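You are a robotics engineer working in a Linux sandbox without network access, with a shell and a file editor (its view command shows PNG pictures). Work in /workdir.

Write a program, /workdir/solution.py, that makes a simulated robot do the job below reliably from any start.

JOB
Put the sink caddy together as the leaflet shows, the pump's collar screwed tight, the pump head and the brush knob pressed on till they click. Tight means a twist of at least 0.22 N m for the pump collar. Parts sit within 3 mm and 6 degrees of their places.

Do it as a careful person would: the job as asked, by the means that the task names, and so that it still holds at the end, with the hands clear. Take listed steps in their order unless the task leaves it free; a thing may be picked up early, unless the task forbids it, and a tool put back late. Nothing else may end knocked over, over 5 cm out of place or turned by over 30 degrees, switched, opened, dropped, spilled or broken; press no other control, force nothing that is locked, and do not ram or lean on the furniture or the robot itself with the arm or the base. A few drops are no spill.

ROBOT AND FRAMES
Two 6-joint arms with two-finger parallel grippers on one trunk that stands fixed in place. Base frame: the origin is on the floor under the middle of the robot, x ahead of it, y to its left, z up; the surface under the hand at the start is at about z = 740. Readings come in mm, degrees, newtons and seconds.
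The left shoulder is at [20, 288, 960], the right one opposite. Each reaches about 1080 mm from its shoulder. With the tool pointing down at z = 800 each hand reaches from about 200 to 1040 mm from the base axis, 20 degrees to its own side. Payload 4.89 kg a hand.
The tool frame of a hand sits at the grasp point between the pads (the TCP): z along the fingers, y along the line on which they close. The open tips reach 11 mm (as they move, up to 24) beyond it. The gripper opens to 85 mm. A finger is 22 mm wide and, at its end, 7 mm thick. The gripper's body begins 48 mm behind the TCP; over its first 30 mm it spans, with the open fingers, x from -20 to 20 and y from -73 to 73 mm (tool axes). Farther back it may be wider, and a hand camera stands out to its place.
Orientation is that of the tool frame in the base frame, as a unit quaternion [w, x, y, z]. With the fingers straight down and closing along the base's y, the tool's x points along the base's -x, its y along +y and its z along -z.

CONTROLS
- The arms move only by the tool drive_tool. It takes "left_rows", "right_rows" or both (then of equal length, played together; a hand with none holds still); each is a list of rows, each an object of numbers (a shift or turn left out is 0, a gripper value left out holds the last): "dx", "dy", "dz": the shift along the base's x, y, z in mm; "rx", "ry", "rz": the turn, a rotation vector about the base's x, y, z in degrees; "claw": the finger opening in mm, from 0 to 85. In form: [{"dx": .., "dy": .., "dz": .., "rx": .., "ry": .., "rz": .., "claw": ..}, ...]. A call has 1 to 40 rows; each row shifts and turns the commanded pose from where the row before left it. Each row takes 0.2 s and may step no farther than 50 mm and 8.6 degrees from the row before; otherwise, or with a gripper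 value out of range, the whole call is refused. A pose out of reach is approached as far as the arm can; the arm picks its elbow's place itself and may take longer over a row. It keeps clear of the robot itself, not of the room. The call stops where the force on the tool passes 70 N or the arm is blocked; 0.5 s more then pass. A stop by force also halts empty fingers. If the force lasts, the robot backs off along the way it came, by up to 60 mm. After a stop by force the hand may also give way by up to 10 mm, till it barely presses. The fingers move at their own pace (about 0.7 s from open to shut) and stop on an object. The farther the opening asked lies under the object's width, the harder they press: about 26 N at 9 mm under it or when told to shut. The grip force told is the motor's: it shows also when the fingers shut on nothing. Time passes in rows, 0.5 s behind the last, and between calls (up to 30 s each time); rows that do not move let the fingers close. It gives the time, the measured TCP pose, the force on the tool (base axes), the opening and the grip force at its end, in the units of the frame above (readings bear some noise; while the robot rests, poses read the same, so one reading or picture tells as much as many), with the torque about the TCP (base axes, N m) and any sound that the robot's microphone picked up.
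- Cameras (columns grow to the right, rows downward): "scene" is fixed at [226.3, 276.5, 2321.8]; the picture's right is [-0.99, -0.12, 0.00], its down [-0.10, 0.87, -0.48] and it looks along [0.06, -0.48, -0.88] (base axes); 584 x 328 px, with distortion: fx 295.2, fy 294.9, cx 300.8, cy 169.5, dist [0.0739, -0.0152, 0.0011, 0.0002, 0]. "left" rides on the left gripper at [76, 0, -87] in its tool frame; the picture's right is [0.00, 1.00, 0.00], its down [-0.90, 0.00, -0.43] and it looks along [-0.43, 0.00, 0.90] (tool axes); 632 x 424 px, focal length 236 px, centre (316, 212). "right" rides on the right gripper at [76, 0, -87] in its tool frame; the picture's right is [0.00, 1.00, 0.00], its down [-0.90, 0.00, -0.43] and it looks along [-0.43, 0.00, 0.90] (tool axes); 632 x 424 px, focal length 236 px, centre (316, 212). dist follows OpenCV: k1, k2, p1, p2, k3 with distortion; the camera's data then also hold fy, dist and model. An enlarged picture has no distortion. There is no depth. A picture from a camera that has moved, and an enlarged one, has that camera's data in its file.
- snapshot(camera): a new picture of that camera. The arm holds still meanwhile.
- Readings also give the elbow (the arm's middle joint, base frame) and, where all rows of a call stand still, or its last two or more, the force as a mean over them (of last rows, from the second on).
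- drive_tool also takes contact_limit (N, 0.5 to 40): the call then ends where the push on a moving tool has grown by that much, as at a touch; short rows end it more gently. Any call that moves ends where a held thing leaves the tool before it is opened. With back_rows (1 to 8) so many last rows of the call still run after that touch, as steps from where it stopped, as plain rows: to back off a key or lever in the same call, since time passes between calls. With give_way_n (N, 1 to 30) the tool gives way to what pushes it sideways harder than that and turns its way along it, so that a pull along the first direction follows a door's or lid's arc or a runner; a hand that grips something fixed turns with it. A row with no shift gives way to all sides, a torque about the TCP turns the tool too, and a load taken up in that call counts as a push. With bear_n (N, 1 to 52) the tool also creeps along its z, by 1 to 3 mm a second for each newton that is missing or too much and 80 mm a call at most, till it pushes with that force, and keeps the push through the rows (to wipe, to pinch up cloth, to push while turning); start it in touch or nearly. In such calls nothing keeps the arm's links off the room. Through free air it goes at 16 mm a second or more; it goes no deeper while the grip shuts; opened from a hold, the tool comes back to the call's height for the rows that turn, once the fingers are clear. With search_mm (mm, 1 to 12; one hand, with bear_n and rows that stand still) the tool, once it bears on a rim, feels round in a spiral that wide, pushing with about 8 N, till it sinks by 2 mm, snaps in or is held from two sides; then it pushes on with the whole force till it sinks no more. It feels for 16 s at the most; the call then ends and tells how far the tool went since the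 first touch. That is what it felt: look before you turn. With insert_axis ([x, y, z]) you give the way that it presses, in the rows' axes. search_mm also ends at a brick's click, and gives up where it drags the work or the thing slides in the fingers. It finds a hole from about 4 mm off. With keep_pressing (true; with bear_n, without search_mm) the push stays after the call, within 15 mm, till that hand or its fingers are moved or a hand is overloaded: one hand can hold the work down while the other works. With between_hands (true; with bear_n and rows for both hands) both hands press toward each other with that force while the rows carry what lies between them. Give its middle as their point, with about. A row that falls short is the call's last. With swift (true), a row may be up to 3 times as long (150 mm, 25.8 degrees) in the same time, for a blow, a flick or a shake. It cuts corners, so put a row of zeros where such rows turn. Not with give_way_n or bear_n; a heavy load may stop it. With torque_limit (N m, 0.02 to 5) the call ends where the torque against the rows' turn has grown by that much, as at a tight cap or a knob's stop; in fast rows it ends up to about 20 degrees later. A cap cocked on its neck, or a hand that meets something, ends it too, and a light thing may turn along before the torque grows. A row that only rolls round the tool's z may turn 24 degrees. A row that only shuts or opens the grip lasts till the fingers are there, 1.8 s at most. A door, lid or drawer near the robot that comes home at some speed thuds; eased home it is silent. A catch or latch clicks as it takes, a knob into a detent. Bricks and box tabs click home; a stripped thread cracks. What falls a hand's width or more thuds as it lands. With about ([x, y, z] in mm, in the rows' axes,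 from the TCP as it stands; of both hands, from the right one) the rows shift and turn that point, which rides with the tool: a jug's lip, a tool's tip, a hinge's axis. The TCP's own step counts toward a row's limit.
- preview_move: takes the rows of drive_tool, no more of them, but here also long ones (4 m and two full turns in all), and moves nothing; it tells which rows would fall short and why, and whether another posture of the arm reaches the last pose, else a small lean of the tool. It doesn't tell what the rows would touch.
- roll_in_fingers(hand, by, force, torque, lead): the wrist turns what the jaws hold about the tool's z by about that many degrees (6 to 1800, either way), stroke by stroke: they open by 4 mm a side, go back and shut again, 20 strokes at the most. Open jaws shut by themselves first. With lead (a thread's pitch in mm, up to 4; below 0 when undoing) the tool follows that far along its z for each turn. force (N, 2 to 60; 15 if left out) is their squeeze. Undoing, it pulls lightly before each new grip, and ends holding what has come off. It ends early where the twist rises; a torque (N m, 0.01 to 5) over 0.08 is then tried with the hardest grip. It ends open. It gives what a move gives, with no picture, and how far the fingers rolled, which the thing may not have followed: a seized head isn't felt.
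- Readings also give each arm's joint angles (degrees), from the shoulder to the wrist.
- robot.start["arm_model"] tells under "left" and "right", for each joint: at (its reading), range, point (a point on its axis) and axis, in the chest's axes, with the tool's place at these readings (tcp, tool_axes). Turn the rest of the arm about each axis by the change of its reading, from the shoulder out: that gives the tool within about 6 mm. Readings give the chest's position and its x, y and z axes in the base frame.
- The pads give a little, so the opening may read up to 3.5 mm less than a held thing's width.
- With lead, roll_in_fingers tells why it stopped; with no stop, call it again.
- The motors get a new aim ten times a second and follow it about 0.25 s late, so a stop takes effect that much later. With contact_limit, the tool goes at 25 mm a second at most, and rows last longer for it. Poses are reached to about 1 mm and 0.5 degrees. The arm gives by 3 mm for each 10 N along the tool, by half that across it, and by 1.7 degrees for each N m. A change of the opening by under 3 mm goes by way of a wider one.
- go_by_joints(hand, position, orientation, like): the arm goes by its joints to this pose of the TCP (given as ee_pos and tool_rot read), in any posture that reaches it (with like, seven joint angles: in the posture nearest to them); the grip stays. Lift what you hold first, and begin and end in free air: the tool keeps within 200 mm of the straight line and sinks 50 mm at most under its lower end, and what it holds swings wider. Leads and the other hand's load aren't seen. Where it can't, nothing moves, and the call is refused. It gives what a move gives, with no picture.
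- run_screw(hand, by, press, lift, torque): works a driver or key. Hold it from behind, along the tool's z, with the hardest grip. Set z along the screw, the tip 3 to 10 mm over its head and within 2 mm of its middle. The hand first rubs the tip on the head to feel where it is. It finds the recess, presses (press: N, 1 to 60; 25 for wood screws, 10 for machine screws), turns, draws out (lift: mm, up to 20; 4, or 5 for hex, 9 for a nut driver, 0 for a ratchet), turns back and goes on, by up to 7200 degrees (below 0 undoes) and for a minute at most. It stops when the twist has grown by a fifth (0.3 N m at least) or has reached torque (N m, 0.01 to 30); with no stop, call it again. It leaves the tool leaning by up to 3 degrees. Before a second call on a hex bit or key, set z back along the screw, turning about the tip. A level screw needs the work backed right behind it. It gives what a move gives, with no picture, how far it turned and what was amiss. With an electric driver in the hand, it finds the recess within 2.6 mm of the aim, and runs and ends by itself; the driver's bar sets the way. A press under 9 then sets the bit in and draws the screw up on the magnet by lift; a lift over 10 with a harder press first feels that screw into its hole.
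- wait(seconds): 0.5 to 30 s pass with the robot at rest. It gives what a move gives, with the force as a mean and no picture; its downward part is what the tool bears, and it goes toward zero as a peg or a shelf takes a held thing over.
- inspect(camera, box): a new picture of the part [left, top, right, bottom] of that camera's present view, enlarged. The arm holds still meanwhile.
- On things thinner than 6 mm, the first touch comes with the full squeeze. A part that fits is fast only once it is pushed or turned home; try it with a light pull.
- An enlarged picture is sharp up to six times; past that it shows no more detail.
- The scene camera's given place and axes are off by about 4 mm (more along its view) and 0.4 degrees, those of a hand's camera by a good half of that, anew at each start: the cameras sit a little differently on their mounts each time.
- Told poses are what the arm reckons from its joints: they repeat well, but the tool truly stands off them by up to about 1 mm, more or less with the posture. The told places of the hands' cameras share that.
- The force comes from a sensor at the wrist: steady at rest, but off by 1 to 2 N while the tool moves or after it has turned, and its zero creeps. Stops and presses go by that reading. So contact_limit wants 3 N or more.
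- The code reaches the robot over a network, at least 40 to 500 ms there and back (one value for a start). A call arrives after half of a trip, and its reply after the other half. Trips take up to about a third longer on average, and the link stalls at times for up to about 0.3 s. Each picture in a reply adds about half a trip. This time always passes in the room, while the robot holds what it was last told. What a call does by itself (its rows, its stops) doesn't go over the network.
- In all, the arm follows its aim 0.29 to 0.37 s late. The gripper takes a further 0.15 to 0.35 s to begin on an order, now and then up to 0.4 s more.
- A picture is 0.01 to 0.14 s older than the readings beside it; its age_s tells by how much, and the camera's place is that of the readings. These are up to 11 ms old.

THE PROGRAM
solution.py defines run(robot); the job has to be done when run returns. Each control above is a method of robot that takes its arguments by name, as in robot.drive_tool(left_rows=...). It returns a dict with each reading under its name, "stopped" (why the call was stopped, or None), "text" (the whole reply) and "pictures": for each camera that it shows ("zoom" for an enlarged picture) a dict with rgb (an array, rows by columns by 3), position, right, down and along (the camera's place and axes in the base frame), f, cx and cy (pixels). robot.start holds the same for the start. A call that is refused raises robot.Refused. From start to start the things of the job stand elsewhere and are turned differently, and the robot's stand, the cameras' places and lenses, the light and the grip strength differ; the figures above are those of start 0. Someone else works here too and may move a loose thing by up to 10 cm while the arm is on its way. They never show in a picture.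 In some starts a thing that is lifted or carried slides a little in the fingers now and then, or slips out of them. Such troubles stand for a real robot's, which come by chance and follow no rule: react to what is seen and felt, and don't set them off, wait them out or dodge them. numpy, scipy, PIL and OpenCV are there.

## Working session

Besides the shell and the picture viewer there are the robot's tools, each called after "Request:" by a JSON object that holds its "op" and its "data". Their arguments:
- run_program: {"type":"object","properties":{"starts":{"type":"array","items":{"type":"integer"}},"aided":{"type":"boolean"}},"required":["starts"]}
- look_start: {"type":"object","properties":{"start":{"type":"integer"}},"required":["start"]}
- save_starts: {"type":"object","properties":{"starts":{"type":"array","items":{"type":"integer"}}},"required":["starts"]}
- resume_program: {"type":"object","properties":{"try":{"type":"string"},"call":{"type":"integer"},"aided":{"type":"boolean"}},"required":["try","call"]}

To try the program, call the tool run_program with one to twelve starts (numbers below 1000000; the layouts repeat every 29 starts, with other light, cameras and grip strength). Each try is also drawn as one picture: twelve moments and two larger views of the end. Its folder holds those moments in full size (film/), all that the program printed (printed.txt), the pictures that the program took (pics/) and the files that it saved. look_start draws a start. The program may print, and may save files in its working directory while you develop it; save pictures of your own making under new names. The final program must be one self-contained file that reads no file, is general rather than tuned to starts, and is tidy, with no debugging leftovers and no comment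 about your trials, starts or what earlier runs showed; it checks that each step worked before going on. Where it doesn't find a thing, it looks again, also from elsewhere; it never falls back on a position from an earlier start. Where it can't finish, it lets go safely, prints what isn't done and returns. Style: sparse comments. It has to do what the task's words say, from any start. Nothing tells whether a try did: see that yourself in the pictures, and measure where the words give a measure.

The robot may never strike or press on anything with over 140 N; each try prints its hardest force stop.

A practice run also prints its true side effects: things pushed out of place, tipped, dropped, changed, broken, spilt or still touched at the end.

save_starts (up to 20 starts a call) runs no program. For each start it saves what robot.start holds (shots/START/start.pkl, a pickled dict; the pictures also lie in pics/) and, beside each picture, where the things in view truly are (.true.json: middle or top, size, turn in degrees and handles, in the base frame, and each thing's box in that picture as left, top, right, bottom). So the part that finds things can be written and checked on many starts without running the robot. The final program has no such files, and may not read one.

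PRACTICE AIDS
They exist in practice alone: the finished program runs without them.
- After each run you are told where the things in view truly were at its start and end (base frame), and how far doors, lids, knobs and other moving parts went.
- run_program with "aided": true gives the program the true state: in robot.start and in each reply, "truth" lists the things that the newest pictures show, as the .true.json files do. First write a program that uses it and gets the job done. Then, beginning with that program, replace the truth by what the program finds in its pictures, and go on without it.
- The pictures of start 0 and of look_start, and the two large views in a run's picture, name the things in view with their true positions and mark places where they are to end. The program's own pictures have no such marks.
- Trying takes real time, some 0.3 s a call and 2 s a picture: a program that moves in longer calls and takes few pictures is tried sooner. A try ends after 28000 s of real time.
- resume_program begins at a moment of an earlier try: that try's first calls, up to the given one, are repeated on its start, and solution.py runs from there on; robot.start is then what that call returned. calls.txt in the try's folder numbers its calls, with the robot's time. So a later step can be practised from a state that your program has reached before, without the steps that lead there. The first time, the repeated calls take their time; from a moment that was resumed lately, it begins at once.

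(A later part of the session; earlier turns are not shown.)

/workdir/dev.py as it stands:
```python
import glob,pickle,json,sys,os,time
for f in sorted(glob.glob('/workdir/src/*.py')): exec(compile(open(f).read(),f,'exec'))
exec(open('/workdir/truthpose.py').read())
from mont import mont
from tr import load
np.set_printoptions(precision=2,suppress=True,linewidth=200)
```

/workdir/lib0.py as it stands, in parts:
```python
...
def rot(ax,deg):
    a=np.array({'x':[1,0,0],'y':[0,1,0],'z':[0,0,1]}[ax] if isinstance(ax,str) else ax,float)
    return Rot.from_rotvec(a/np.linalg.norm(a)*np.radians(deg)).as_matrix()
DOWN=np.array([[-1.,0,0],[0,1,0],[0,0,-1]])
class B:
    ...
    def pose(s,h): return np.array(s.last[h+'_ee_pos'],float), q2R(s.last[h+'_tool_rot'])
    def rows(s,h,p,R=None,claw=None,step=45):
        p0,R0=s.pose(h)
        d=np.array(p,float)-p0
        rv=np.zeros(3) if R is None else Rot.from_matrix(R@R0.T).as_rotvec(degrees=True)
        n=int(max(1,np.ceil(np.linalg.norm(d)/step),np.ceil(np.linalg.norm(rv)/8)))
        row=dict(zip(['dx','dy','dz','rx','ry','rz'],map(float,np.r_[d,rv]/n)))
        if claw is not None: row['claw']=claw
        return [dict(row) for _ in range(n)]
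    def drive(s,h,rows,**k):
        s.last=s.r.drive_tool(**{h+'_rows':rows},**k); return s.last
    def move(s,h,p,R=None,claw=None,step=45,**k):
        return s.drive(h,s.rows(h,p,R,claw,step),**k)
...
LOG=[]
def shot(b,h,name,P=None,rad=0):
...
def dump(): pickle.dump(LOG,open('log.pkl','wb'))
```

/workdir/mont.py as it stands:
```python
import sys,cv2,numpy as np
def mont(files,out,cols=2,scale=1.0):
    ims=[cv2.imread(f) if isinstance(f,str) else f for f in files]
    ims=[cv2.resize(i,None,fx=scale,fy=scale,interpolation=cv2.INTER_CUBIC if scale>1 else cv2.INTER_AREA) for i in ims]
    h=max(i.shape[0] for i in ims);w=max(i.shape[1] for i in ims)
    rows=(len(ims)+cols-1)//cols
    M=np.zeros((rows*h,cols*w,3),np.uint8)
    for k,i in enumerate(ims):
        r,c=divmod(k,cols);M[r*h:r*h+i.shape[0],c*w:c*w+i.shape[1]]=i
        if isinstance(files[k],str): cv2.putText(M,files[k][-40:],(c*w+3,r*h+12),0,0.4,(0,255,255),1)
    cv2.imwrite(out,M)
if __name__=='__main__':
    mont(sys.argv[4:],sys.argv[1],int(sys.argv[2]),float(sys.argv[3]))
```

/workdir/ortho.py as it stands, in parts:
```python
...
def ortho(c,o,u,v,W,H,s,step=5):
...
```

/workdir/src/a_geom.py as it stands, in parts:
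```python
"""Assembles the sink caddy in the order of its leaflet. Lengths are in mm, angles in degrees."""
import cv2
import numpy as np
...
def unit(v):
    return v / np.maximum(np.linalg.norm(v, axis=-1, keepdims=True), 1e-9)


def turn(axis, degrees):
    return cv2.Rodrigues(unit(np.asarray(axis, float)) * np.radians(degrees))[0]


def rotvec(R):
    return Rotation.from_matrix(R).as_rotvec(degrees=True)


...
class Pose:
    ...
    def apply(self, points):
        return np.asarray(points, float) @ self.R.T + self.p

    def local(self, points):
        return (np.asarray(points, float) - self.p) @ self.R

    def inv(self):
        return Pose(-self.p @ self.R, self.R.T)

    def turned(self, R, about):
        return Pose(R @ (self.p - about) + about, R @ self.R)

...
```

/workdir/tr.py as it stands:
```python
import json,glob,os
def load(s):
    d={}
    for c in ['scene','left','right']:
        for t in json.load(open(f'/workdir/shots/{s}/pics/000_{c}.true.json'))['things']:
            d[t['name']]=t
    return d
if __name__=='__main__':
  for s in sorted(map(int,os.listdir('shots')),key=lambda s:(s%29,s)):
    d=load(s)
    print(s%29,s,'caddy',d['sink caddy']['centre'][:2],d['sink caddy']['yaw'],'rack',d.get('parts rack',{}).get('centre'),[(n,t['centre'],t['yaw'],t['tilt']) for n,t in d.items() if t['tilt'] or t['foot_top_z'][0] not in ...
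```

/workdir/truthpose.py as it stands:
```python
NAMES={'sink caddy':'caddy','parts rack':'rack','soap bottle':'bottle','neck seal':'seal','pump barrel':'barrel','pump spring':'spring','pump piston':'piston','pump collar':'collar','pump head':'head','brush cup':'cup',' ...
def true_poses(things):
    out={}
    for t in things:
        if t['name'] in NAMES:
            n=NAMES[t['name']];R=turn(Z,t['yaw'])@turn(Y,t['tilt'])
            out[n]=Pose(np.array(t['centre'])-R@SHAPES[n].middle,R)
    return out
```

View /workdir/view/a.png

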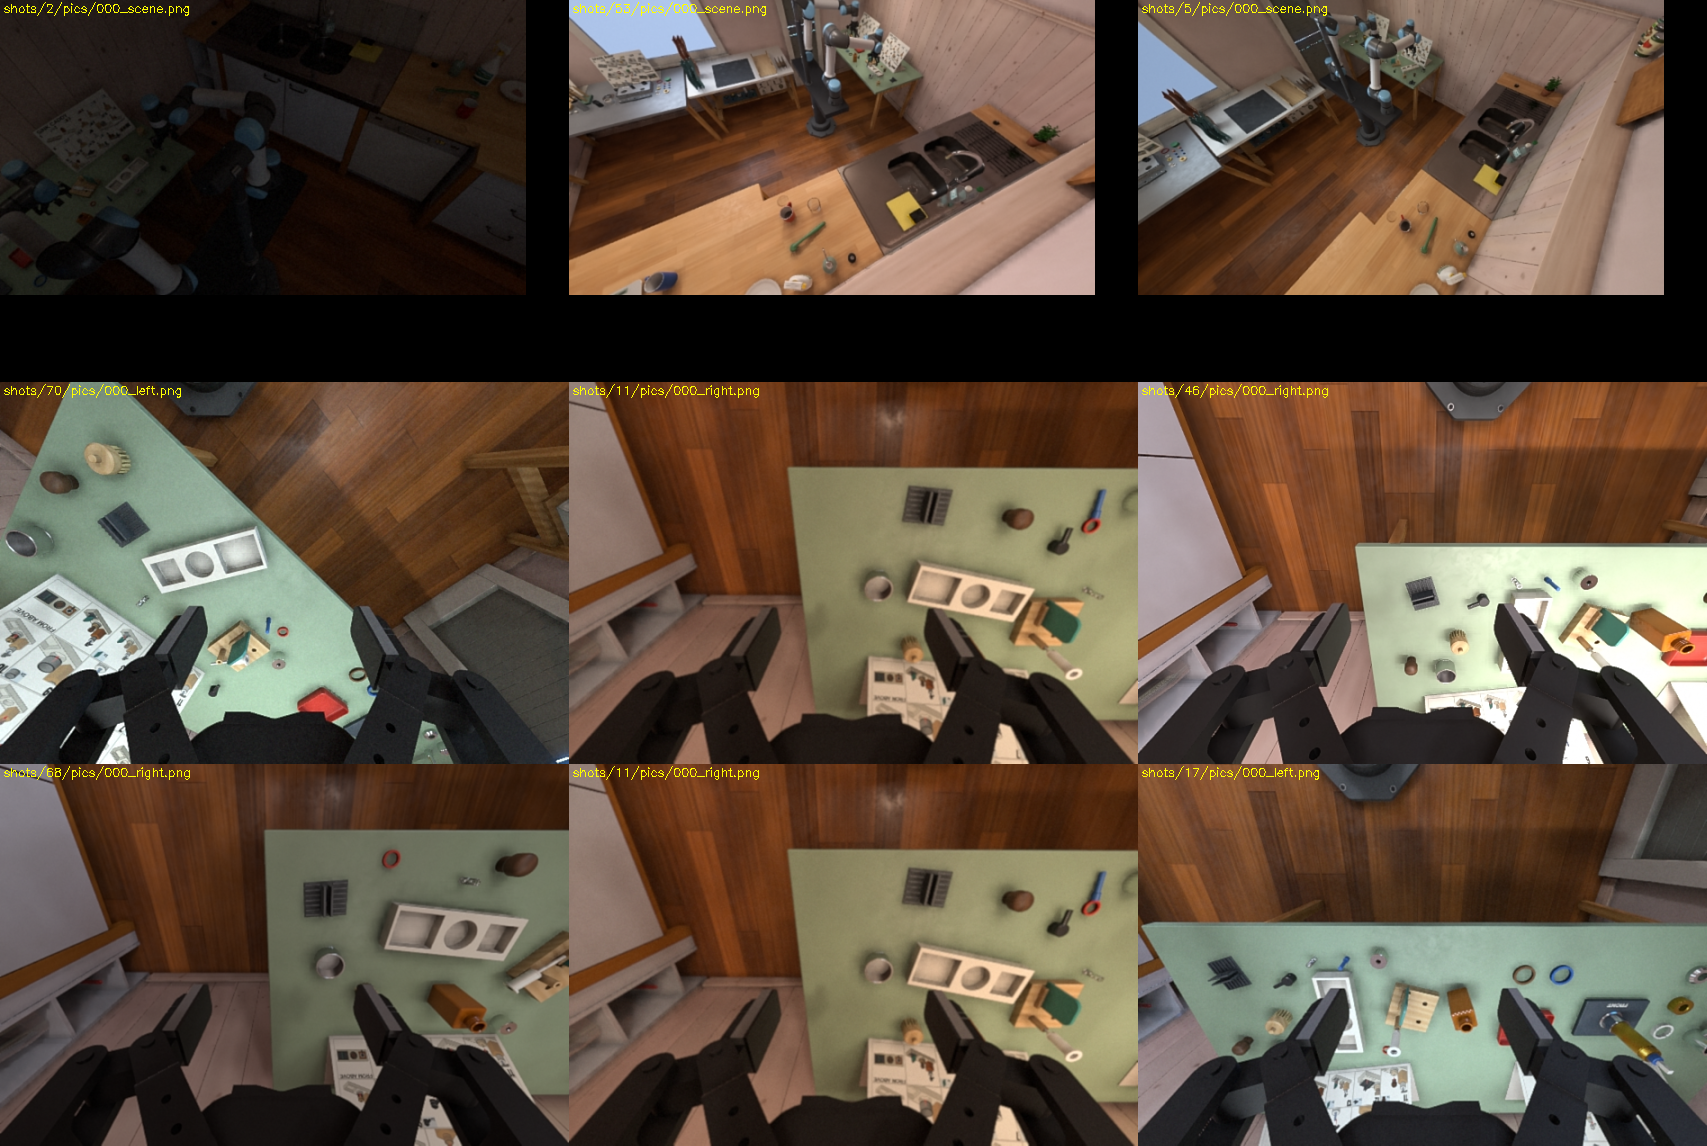

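```bash
cd /workdir; cat lib0.py > solution.py; cat >> solution.py <<'E'
def run(robot):
    b=B(robot)
    b.move('left',[600,200,950],DOWN)
    R=rot('z',90)@rot('y',-55)@DOWN
    b.move('right',[600,-150,1010],R)
    for yaw,w in((0,85),(-90,85),(-90,30),(0,30)):
        b.drive('left',b.rows('left',[600,200,950],rot('z',yaw)@DOWN,claw=w)+[{},{},{}])
        shot(b,'right','hand',np.array([600,200,1020.]),100 if (yaw,w)!=(0,30) else 260);LOG[-1]['other']=b.pose('left')
    dump()
E
```

```text
(no output)
```

Request:
{"op": "run_program", "data": {"starts": [1], "aided": true}}

```text
start 1: the program ran to its end; ended at 18 s after 10 calls; force stops 0; side effects: none; picture: runs/010_start1/film.png
truly, at the start (base frame, mm): sink caddy middle [763.0, -46.0, 756.0], turned -91.0 degrees; drain grid middle [822.0, -281.0, 756.0], turned -56.0 degrees; sponge fin middle [893.0, 118.0, 799.0], turned -84.0 degrees; brush cup middle [692.0, -244.0, 758.0], turned -110.0 degrees; brush head middle [661.0, 7.0, 769.0], turned -82.0 degrees; soap bottle middle [875.0, 31.0, 794.0], turned 158.0 degrees; neck seal middle [902.0, 276.0, 744.0], turned 42.0 degrees; pump barrel middle [960.0, 125.0, 814.0], turned -84.0 degrees; pump spring middle [765.0, 132.0, 757.0], turned -141.0 degrees; pump piston middle [963.0, 29.0, 765.0], turned 131.0 degrees; brush knob middle [911.0, -159.0, 763.0], turned -58.0 degrees; pump collar middle [845.0, 325.0, 754.0], turned -84.0 degrees; pump head middle [771.0, 238.0, 751.0], turned -2.0 degrees; cracked seal middle [700.0, 470.0, 745.0], turned -90.0 degrees; new seal middle [700.0, 560.0, 745.0], turned -90.0 degrees
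truly, at the end (base frame, mm): sink caddy middle [763.0, -46.0, 756.0], turned -91.0 degrees; drain grid middle [822.0, -281.0, 756.0], turned -56.0 degrees; sponge fin middle [893.0, 118.0, 799.0], turned -84.0 degrees; brush cup middle [692.0, -244.0, 758.0], turned -110.0 degrees; brush head middle [661.0, 7.0, 769.0], turned -82.0 degrees; soap bottle middle [875.0, 31.0, 794.0], turned 158.0 degrees; neck seal middle [902.0, 276.0, 744.0], turned 42.0 degrees; pump barrel middle [960.0, 125.0, 814.0], turned -84.0 degrees; pump spring middle [765.0, 132.0, 757.0], turned -141.0 degrees; pump piston middle [963.0, 29.0, 765.0], turned 131.0 degrees; brush knob middle [911.0, -159.0, 763.0], turned -58.0 degrees; pump collar middle [845.0, 325.0, 754.0], turned -84.0 degrees; pump head middle [771.0, 238.0, 751.0], turned -2.0 degrees; cracked seal middle [700.0, 470.0, 745.0], turned -90.0 degrees; parts rack middle [928.0, 147.0, 770.0], turned -84.0 degrees; new seal middle [700.0, 560.0, 745.0], turned -90.0 degrees
```

```bash
cd /workdir; cat > t1.py <<'E'
from ortho import *
import glob
L=pickle.load(open(sorted(glob.glob('runs/*start1'))[-1]+'/log.pkl','rb'))
ims=[]
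for i,l in enumerate(L):
    p,R=l['other'];l['cam']['rgb']=(255*(l['cam']['rgb']/255)**.6).astype(np.uint8)
    ims.append(ortho(l['cam'],p+[0,0,80 if i<3 else 200],np.array([1,0,0]),np.array([0,0,1]),*((220,220,3.5,10) if i<3 else (513,513,1.5,20))))
mont(ims,'view/a.png')
E
python3 t1.py
```

```text
(no output)
```

View /workdir/view/a.png

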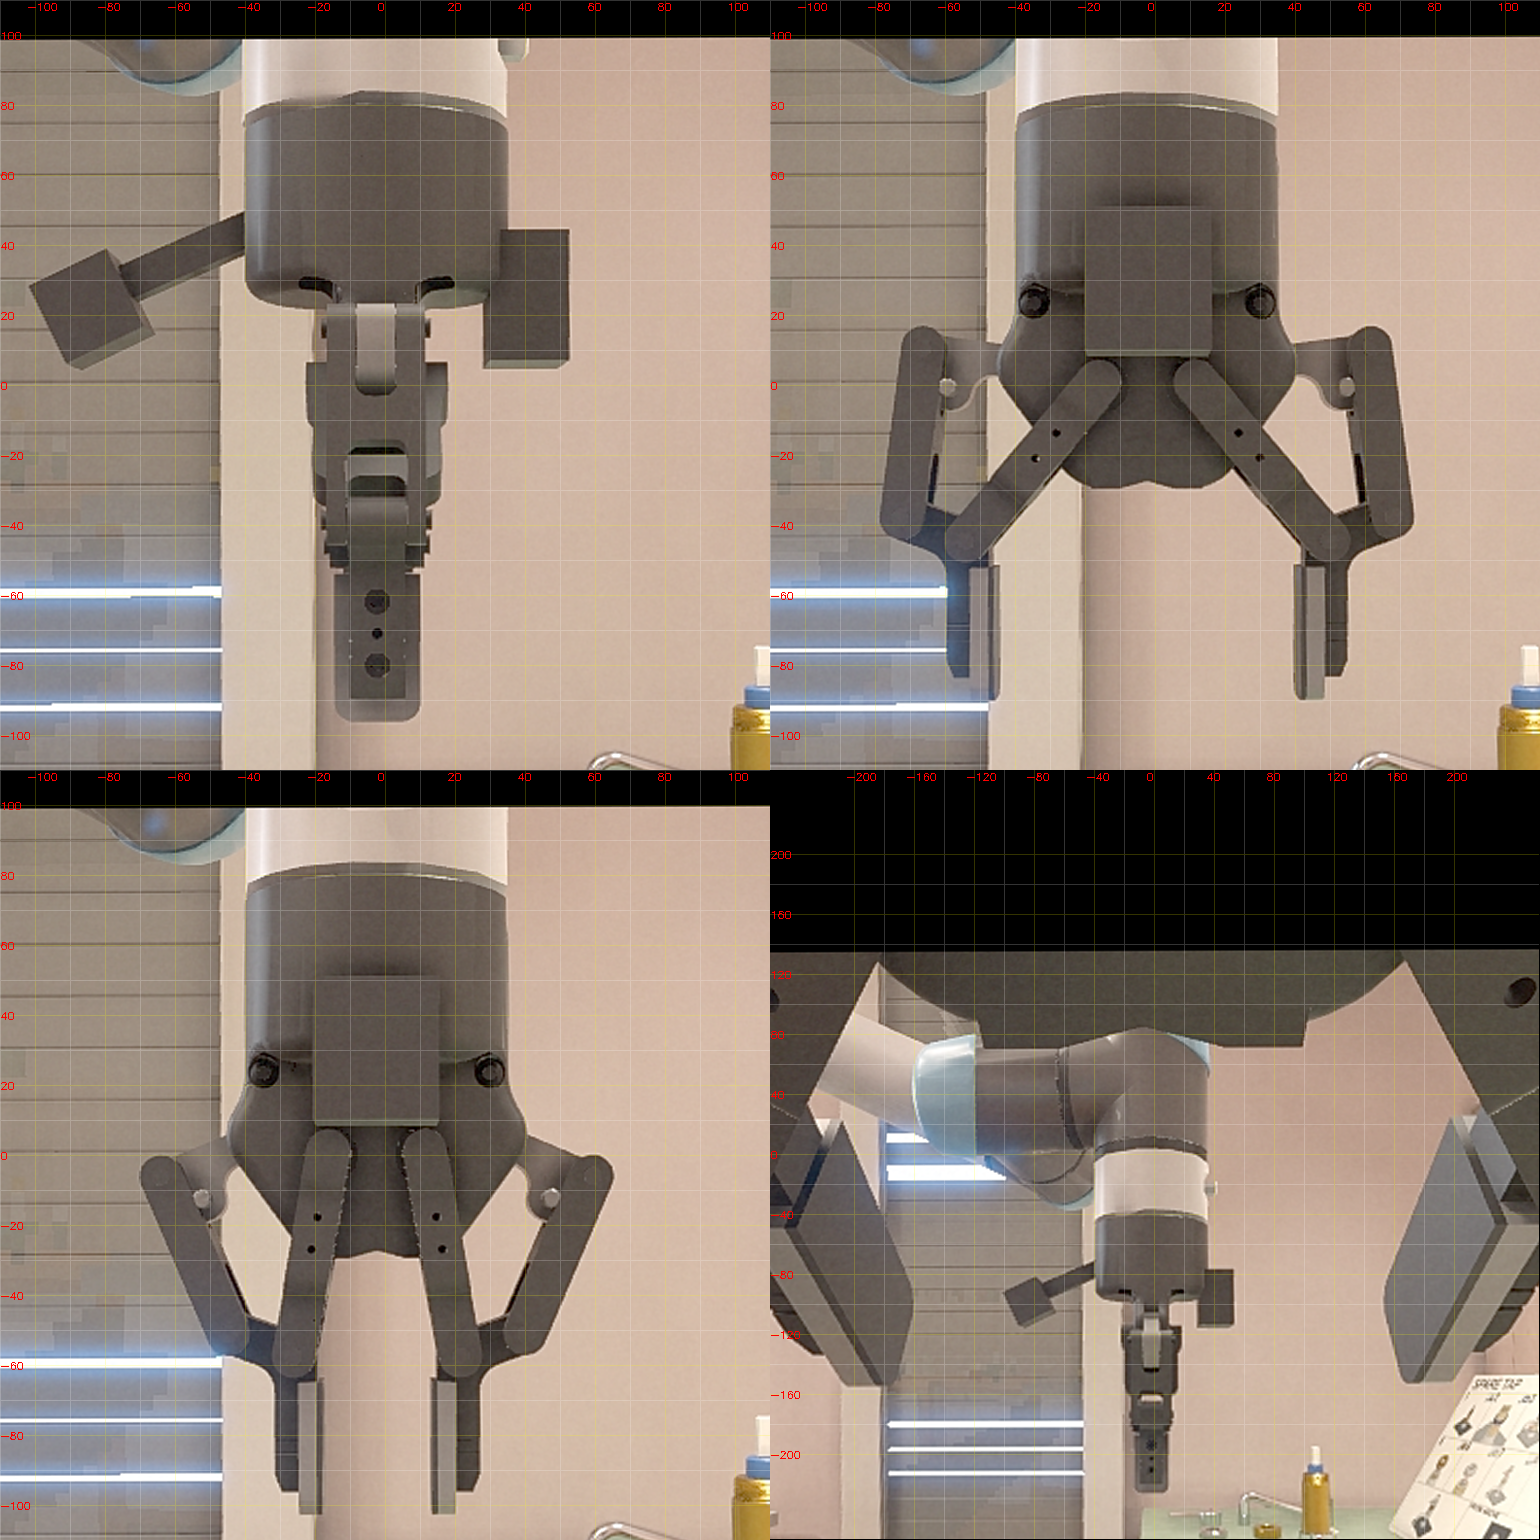

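```bash
cd /workdir; cat > src/c_hand.py <<'E'


# ---------------------------------------------------------------- the hand

DOWN = np.diag([-1.0, 1, -1])
CAMERA = Pose((76, 0, -87), turn(Y, -25.55) @ turn(Z, 90))
FOCAL, PICTURE = 235.6, np.array([632, 424])
OPEN = 85.0

# Edges of an open finger, y counted from its pad: the target for calibrating the hand's camera.
PAD_EDGES = np.array([[(-10.72, 0, -18), (-10.76, 0, 4)], [(-5, 0, 10.41), (5, 0, 10.41)],
                      [(9.5, 1.5, 9.43), (9.5, 6, 9.43)], [(11, 1.65, -25), (11, 1.63, 5)],
                      [(11, 6.74, -25), (11, 6.68, 5)], [(11, 2.3, -26.78), (11, 6, -26.78)]])


def tip_reach(opening):
    return np.sqrt(57.15 ** 2 - (opening / 2 - 5) ** 2) - 32.7


@lru_cache(None)
def hand_balls(opening):
    """The hand as rows of x, y, z, radius and the gap to keep round that ball; the pads come first."""
    h, t = opening / 2, tip_reach(opening)
    knuckle, heel = np.array([h + 8.5, t - 45]), np.array([h + 27, t - 52])
    crank = np.array([np.interp(opening, (0, 30, 60, 85), (56, 62, 65, 64)), -66 - 0.28 * opening])
    side = [(x, h + 3.5, t - d, 3.5, 1) for x in (-7.3, 0, 7.3) for d in np.linspace(3.5, 34, 6)]
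    side += [(x, h + 10, t - d, 3.5, 1.5) for x in (-4.5, 4.5) for d in np.linspace(10, 36, 5)]
    links = [*np.linspace(knuckle, (12, -81), 5), *np.linspace(heel, crank, 5), (knuckle + heel) / 2]
    side += [(x, y, z, 8, 3) for x in (-9, 9) for y, z in links]
    side += [(0, 12, -69, 21, 3), (0, 30, -86, 21, 3), (0, 48, -84, 12, 3)]
    both = np.repeat(side, 2, 0) * np.tile([[1] * 5, [1, -1, 1, 1, 1]], (len(side), 1))
    rest = [(24 * np.cos(a), 24 * np.sin(a), -114, 16, 4) for a in np.arange(8) * np.pi / 4]
    rest += [(0, 0, z, 41, 8) for z in range(-135, -270, -30)]
    rest += [(-43, y, z, 16, 4) for y in (-6, 6) for z in (-96, -114)]
    rest += [(81, -6, -101, 19, 5), (81, 6, -101, 19, 5), (55, 0, -116, 14, 4)]
    return np.r_[both, rest]


PAD_BALLS = 36


def hand_hides(P, opening, margin=1.5):
    """Which points, given in the tool's frame, the hand hides from its own camera."""
    balls = hand_balls(round(opening))
    balls = balls[balls[:, 2] > -100]
    C, span = balls[:, :3] - CAMERA.p, P - CAMERA.p
    ray = unit(span)
    ahead = ray @ C.T
    along = np.minimum(ahead, np.linalg.norm(span, axis=1)[:, None])
    return ((C * C).sum(1) - 2 * along * ahead + along ** 2 < (balls[:, 3] + margin * balls[:, 4]) ** 2).any(1)
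E
sed -i 's/^import cv2$/from functools import lru_cache\nfrom itertools import product\n\nimport cv2/' src/a_geom.py
cat > src/d_view.py <<'E'


# ---------------------------------------------------------------- pictures

def tints(rgb):
    """Greenness, warmth and brightness on a log scale; the first two hardly change in a shadow."""
    r, g, b = cv2.split(np.log(cv2.GaussianBlur(rgb.astype(np.float32), (0, 0), 0.7) + 12))
    return cv2.merge([g - (r + b) / 2, r - b, (r + g + b) / 3])


def table_tint(tint):
    green = (abs(tint[..., 0] - 0.14) < 0.07) & (abs(tint[..., 1] - 0.12) < 0.3) & (tint[..., 2] > 4.2)
    return np.median(tint[green], 0) if green.mean() > 0.06 else None


class View:
    def __init__(self, picture, tool, mount, opening, usual_tint=None):
        self.rgb = np.ascontiguousarray(picture['rgb'], np.uint8)
        self.f, self.centre = picture['f'], np.array([picture['cx'], picture['cy']]) - 0.5
        self.size = np.array(self.rgb.shape[1::-1])
        self.tool, self.camera, self.opening = tool, tool @ mount, opening
        tint = tints(self.rgb)
        self.table_tint = table_tint(tint)
        reference = next(t for t in (self.table_tint, usual_tint, (0.12, 0.13, 5.0)) if t is not None)
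        self.tint = tint - np.float32(reference)
        self.soft = cv2.GaussianBlur(24 * np.sqrt(self.rgb + np.float32(20)), (0, 0), 0.8)
        self.maps = {}

    def project(self, P):
        q = self.camera.local(P)
        return q[..., :2] / np.maximum(q[..., 2:], 1) * self.f + self.centre

    def rays(self, uv):
        return np.c_[(uv - self.centre) / self.f, np.ones(len(uv))] @ self.camera.R.T

    def on_level(self, uv, z):
        ray = self.rays(uv)
        return self.camera.p + ray * ((z - self.camera.p[2]) / np.minimum(ray[:, 2:], -0.05))

    def shows(self, P):
        uv = self.project(P)
        return (uv > 3).all(1) & (uv < self.size - 4).all(1) & ~hand_hides(self.tool.local(P), self.opening)

    def sample(self, image, uv):
        """Values of an image at any array of places; zero outside it."""
        flat = uv.reshape(-1, 2).astype(np.float32)
        grid = np.pad(flat, ((0, -len(flat) % 512 or 512), (0, 0))).reshape(-1, 512, 2)
        values = cv2.remap(image, grid, None, cv2.INTER_LINEAR)
        return values.reshape(-1, *image.shape[2:])[:len(flat)].reshape(uv.shape[:-1] + image.shape[2:])

    @property
    def unhidden(self):
        if 'unhidden' not in self.maps:
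            u, v = np.meshgrid(*(np.arange(1.5, n, 4) for n in self.size))
            far = self.camera.p + 500 * self.rays(np.c_[u.ravel(), v.ravel()])
            hidden = hand_hides(self.tool.local(far), self.opening).reshape(u.shape).astype(np.uint8)
            hidden = cv2.resize(cv2.dilate(hidden, None), tuple(self.size), interpolation=cv2.INTER_NEAREST)
            self.maps['unhidden'] = np.float32(1 - hidden)
        return self.maps['unhidden']

    def colour(self, name):
        """How well each pixel fits the named colour, from 0 to 1."""
        if name not in self.maps:
            low, high = np.float32(COLOURS[name]).T
            inside = np.minimum(self.tint - low, high - self.tint) / np.float32([0.02, 0.1, 0.2])
            self.maps[name] = np.clip(inside.min(2) + 0.5, 0, 1)
        return self.maps[name]

    def steps(self, uv, normal, reach):
        """The strongest steps of colour across each point: their offsets in pixels, and their strengths."""
        s = np.arange(-np.ceil(reach) - 2, np.ceil(reach) + 3)
        line = uv[:, None] + s[:, None] * normal[:, None]
        beside = (normal[:, ::-1] * [1, -1])[:, None]
        profile = sum(self.sample(self.soft, np.clip(line + k * beside, 0, self.size - 1)) for k in (-1, 0, 1)) / 3
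        slope = np.linalg.norm(profile[:, 2:] - profile[:, :-2], axis=2)
        a, b, c = slope[:, :-2], slope[:, 1:-1], slope[:, 2:]
        offset = s[2:-2] + np.clip(0.5 * (a - c) / np.minimum(a - 2 * b + c, -1e-6), -1, 1)
        strength = ((b >= a) & (b > c)) * b ** 2 / (b ** 2 + 14 ** 2) * (0.7 + 0.3 * b / (b.max(1)[:, None] + 1e-6))
        best = np.argsort(-strength, 1)[:, :5]
        return np.take_along_axis(offset, best, 1), np.take_along_axis(strength, best, 1)


COLOURS = {'table': ((-0.03, 0.06), (-0.14, 0.17), (-1.3, 0.6))}


def nudged(pose, move, frame, about):
    R = Rotation.from_rotvec(frame @ move[3:], degrees=True).as_matrix()
    return pose.turned(R, about) + frame @ move[:3]


def edge_terms(view, P, tangent, outward, frame, about, reach):
    """Where steps lie near the model edges P, and how the edges move in the picture with the model's pose."""
    uv = view.project(P)
    normal = unit(view.project(P + 0.1 * tangent) - uv)[:, ::-1] * [1, -1]
    pull = np.stack([((view.project(P + 0.1 * e) - uv) * normal).sum(1) / 0.1 for e in np.eye(3)], 1)
    sign = np.where((pull * outward).sum(1) < 0, -1, 1)[:, None]
    normal, pull = normal * sign, pull * sign
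    scale = np.linalg.norm(pull, axis=1)
    offset, strength = view.steps(uv, normal, reach * np.median(scale) + 2)
    J = np.c_[pull @ frame, np.radians(np.cross(P - about, pull)) @ frame]
    return uv, normal, J, scale, offset, strength


def settle(J, scale, offset, strength, weight, spread, start, width):
    """The small move that lays the edges on the steps near them, and the support each edge then has."""
    free, move, rows = spread > 0, np.zeros(6), np.arange(len(J))
    for blur in np.geomspace(max(width, 0.2), 0.2, 6):
        sigma = np.hypot(blur * scale, 0.8)
        gap = offset - (J @ move)[:, None]
        likely = strength * np.exp(-0.5 * (gap / sigma[:, None]) ** 2)
        best = likely.argmax(1)
        w, A = weight * likely[rows, best] / sigma ** 2, J[:, free]
        prior = 1 / spread[free] ** 2
        move[free] += np.linalg.solve(A.T @ (A * w[:, None]) + np.diag(prior),
                                      A.T @ (w * gap[rows, best]) - prior * (start + move)[free])
    return move, likely[rows, best]


def calibrate(pictures, opening):
    """The camera's pose in the tool's frame, from pictures of the open fingers, and how well they fit."""
    ends = np.concatenate([(PAD_EDGES + [0, opening / 2, 0]) * [1, side, 1] for side in (1, -1)])
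    P = np.concatenate([np.linspace(a, b, 14) for a, b in ends])
    tangent = np.repeat(unit(ends[:, 1] - ends[:, 0]), 14, 0)
    views = [View(picture, Pose(), CAMERA, opening) for picture in pictures]
    spread, results = np.array([3, 3, 6, 0.3, 0.3, 0.3]), []
    for depth in (0, -4, 4):
        total = np.array([0, 0, depth, 0, 0, 0.0])
        for reach in (2.5, 1, 0.4):
            hand, terms = nudged(Pose(), total, CAMERA.R, CAMERA.p), []
            for view in views:
                uv = view.project(hand.apply(P))
                shown = (uv > 5).all(1) & (uv < view.size - 6).all(1)
                T = tangent[shown] @ hand.R.T
                terms.append(edge_terms(view, hand.apply(P[shown]), T, T, CAMERA.R, CAMERA.p, reach)[2:])
            move, support = settle(*map(np.concatenate, zip(*terms)), 20, spread, total, reach / 2)
            total += move
        results.append((nudged(Pose(), total, CAMERA.R, CAMERA.p).inv() @ CAMERA, support.mean()))
    return max(results, key=lambda result: result[1])
E
cat > t4.py <<'E'
from dev import *
for s in (1,30,59):
    LL=pickle.load(open(f'runs/009_start{s}/log.pkl','rb'))
    for h in('left','right'):
        L=[l for l in LL if l['hand']==h and l['name']=='fing85']
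        t=time.time();m,sup=calibrate([l['cam'] for l in L],85.15)
        print(m.p-CAMERA.p,rotvec(m.R@CAMERA.R.T),sup,time.time()-t)
LL=pickle.load(open(f'runs/008_start0/log.pkl','rb'))
ims=[]
for l in LL[28:32]:
    v=View(l['cam'],Pose(l['p'],l['R']),CAMERA,l['w'])
    im=v.rgb[...,::-1].copy();im[...,2]=np.where(v.unhidden>0,im[...,2],im[...,2]//2+100);im[...,1]=np.maximum(im[...,1],v.colour('table')*220);ims.append(im)
mont(ims,'view/a.png')
E
python3 t4.py
```

```text
[ 0.03 -0.44 -1.92] [-0.07  0.34 -0.02] 0.91384720850884 0.08477139472961426
[-0.51 -0.82  1.13] [0.01 0.07 0.19] 0.9095027606706372 0.04161405563354492
[-1.95 -1.6   2.02] [-0.25  0.27 -0.22] 0.889814788888055 0.05377936363220215
[-2.02 -1.08  1.74] [-0.04  0.07  0.05] 0.9260003987245701 0.04989266395568848
[ 1.21  1.75 -2.03] [ 0.16  0.25 -0.1 ] 0.8666817812363292 0.0476229190826416
[-3.95  0.32  6.33] [ 0.26 -0.1   0.3 ] 0.9202239360652759 0.043786048889160156
```

View /workdir/view/a.png

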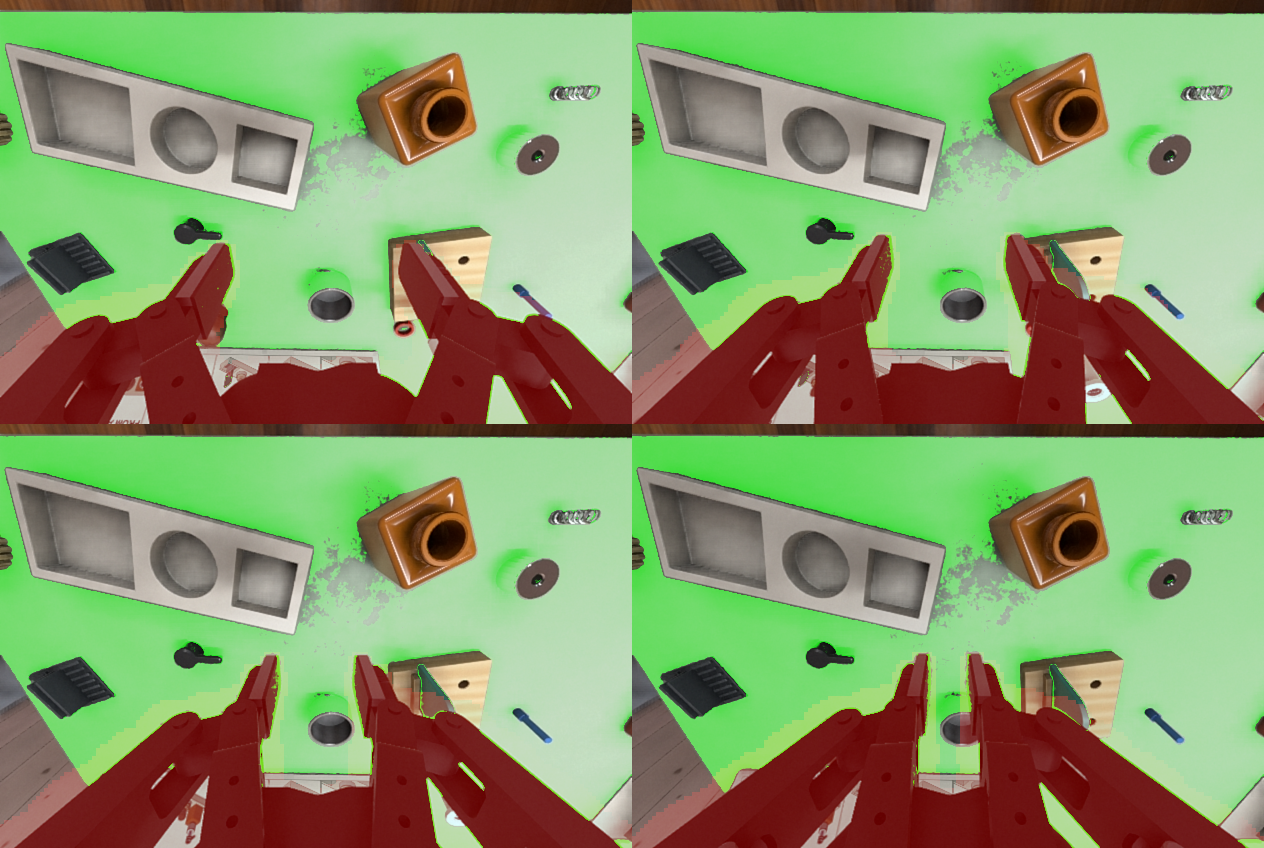

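```bash
cd /workdir; ls; ls runs; cat src/a_geom.py
```

```text
cal.pkl
cal.py
cal2.py
dev.py
lib0.py
mont.py
ortho.py
pics
runs
shots
solution.py
src
start0
t1.py
t2.py
t3.py
t4.py
tr.py
truthpose.py
view
003_start1
004_start0
005_start0
008_start0
009_start1
009_start30
009_start59
010_start1
"""Assembles the sink caddy in the order of its leaflet. Lengths are in mm, angles in degrees."""
from functools import lru_cache
from itertools import product

import cv2
import numpy as np
from scipy import ndimage
from scipy.spatial.transform import Rotation

X, Y, Z = np.eye(3)
TABLE = 740.0


# ---------------------------------------------------------------- geometry

def unit(v):
    return v / np.maximum(np.linalg.norm(v, axis=-1, keepdims=True), 1e-9)


def turn(axis, degrees):
    return cv2.Rodrigues(unit(np.asarray(axis, float)) * np.radians(degrees))[0]


def rotvec(R):
    return Rotation.from_matrix(R).as_rotvec(degrees=True)


def angle(a, b):
    return np.degrees(np.arccos(np.clip(unit(a) @ unit(b), -1, 1)))


def align(a, b):
    """The shortest turn that takes direction a to direction b."""
    axis = np.cross(a, b)
    return turn(axis if np.linalg.norm(axis) > 1e-9 else X, angle(a, b))


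def heading(v):
    return np.degrees(np.arctan2(v[1], v[0]))


def wrap(degrees, period=360):
    return (degrees + period / 2) % period - period / 2


class Pose:
    def __init__(self, p=(0, 0, 0), R=np.eye(3)):
        self.p, self.R = np.array(p, float), np.array(R, float)

    def __matmul__(self, other):
        return Pose(self.apply(other.p), self.R @ other.R)

    def __add__(self, shift):
        return Pose(self.p + shift, self.R)

    def apply(self, points):
        return np.asarray(points, float) @ self.R.T + self.p

    def local(self, points):
        return (np.asarray(points, float) - self.p) @ self.R

    def inv(self):
        return Pose(-self.p @ self.R, self.R.T)

    def turned(self, R, about):
        return Pose(R @ (self.p - about) + about, R @ self.R)

    @property
    def axis(self):
        return self.R[:, 2]

    @property
    def yaw(self):
        return heading(self.R[:, 0])


def outline(a, b, r, steps):
    """Corners of a rectangle with half sizes a, b and corner radius r, anticlockwise."""
    if a == b == r:
        t = (np.arange(4 * steps) + 0.5) * np.pi / 2 / steps
        return r * np.stack([np.cos(t), np.sin(t)], 1)
    t = (np.arange(4)[:, None] + np.linspace(0, 1, steps)).ravel() * np.pi / 2
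    signs = np.repeat([[1, 1], [-1, 1], [-1, -1], [1, -1]], steps, 0)
    return signs * [a - r, b - r] + r * np.stack([np.cos(t), np.sin(t)], 1)


class Solid:
    """Rounded rectangles (z, a, b, r) stacked along z."""

    def __init__(self, levels, at=(0, 0), seen=True):
        self.levels, self.at, self.seen = np.array(levels, float), np.array(at, float), seen
        _, a, b, r = self.levels[0]
        steps = 12 if a == b == r else 5 if r else 1
        self.rings = np.array([np.c_[outline(a, b, r, steps) + at, np.full(4 * steps, z)]
                               for z, a, b, r in self.levels])

    def distance(self, P):
        zs = self.levels[:, 0]
        a, b, r = (np.interp(P[..., 2], zs, self.levels[:, k]) for k in (1, 2, 3))
        u, v = np.abs(P[..., 0] - self.at[0]) - a + r, np.abs(P[..., 1] - self.at[1]) - b + r
        side = np.hypot(np.maximum(u, 0), np.maximum(v, 0)) + np.minimum(np.maximum(u, v), 0) - r
        end = np.maximum(zs[0] - P[..., 2], P[..., 2] - zs[-1])
        return np.hypot(np.maximum(side, 0), np.maximum(end, 0)) + np.minimum(np.maximum(side, end), 0)

    def edges(self):
        """Rows of start, end and the normals of the two faces that meet there."""
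        V = self.rings
        W = np.roll(V, -1, 1)
        sides = unit(np.cross(W[1:] - V[:-1], V[1:] - W[:-1]))
        cap = np.broadcast_to(Z, V[:1].shape)
        faces = np.concatenate([-cap, sides, cap])
        around = np.stack([V, W, faces[:-1], faces[1:]], 2)
        upward = np.stack([V[:-1], V[1:], sides, np.roll(sides, 1, 1)], 2)
        return np.concatenate([around.reshape(-1, 4, 3), upward.reshape(-1, 4, 3)])

    def skin(self, spacing):
        low, high = self.rings.min((0, 1)), self.rings.max((0, 1))
        points = []
        for z in np.linspace(low[2], high[2], int((high[2] - low[2]) / spacing) + 2):
            a, b, r = (np.interp(z, self.levels[:, 0], self.levels[:, k]) for k in (1, 2, 3))
            for k in np.arange(1, 0, -spacing / min(a, b)) if z in (low[2], high[2]) else [1]:
                loop = outline(a * k, b * k, r * k, 5) + self.at
                loop = np.r_[loop, loop[:1]]
                way = np.r_[0, np.cumsum(np.linalg.norm(np.diff(loop, axis=0), axis=1))]
                s = np.linspace(0, way[-1], int(way[-1] / spacing) + 4, endpoint=False)
                points.append(np.c_[np.interp(s, way, loop[:, 0]), np.interp(s, way, loop[:, 1]), 0 * s + z])
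        return np.concatenate(points)


def lathe(*profile, **options):
    return Solid([(z, r, r, r) for r, z in profile], **options)


def block(a, b, low, high, **options):
    return Solid([(low, a, b, 0), (high, a, b, 0)], **options)


def rim(a, b, r, z, at=(0, 0), facing=Z):
    """The edge of a hole in a flat face."""
    loop = outline(a, b, r, 12 if r else 1) + at
    V = np.c_[loop, np.full(len(loop), z)]
    normal = np.broadcast_to(facing, V.shape)
    return np.stack([V, np.roll(V, -1, 0), normal, normal], 1)


def bore(r, z, **options):
    return rim(r, r, r, z, **options)


class Shape:
    def __init__(self, solids, rims=(), creases=False):
        self.solids = solids
        corners = np.concatenate([s.rings.reshape(-1, 3) for s in solids])
        self.corners, self.height = corners, corners[:, 2].max()
        self.middle = (corners.min(0) + corners.max(0)) / 2
        self.radius = np.linalg.norm(corners - self.middle, axis=1).max()
        self.skin = np.concatenate([s.skin(np.clip(self.radius / 7, 3, 7)) for s in solids])
        edges = np.concatenate([s.edges() for s in solids if s.seen])
        drawn = ((edges[:, 2] * edges[:, 3]).sum(1) < 0.5) & creases
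        edges = np.concatenate([edges, *rims])
        drawn = np.r_[drawn, np.ones(len(edges) - len(drawn), bool)]
        span = edges[:, 1] - edges[:, 0]
        length = np.linalg.norm(span, axis=1)
        count = np.ceil(length / np.clip(self.radius / 20, 1, 3.5)).astype(int)
        of = np.repeat(np.arange(len(edges)), count)
        along = np.concatenate([(np.arange(n) + 0.5) / max(n, 1) for n in count])
        self.points = edges[of, 0] + span[of] * along[:, None]
        self.tangents, self.normals, self.drawn = unit(span[of]), edges[of, 2:], drawn[of]
        self.lengths = length[of] / count[of]

    def distance(self, P):
        return np.min([s.distance(P) for s in self.solids], 0)

    def hides(self, P, eye, depth=0.2):
        """Which of the points P lie behind this shape, seen from the eye."""
        ray = unit(eye - P)
        nearest = ((self.middle - P) * ray).sum(1)
        near = np.linalg.norm(P + np.maximum(nearest, 0)[:, None] * ray - self.middle, axis=1) < self.radius + 3
        steps = np.linspace(np.maximum(nearest[near] - self.radius, 0.8), nearest[near] + self.radius, 36).T
        hidden = np.zeros(len(P), bool)
        hidden[near] = (self.distance(P[near, None] + steps[..., None] * ray[near, None]) < -depth).any(1)
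        return hidden

    def visible_edges(self, eye):
        facing = np.einsum('nkj,nj->nk', self.normals, eye - self.points) > 0
        border = facing[:, 0] != facing[:, 1]
        index = np.flatnonzero(border | (self.drawn & facing[:, 0]))
        index = index[~self.hides(self.points[index], eye)]
        return index, border[index]
```

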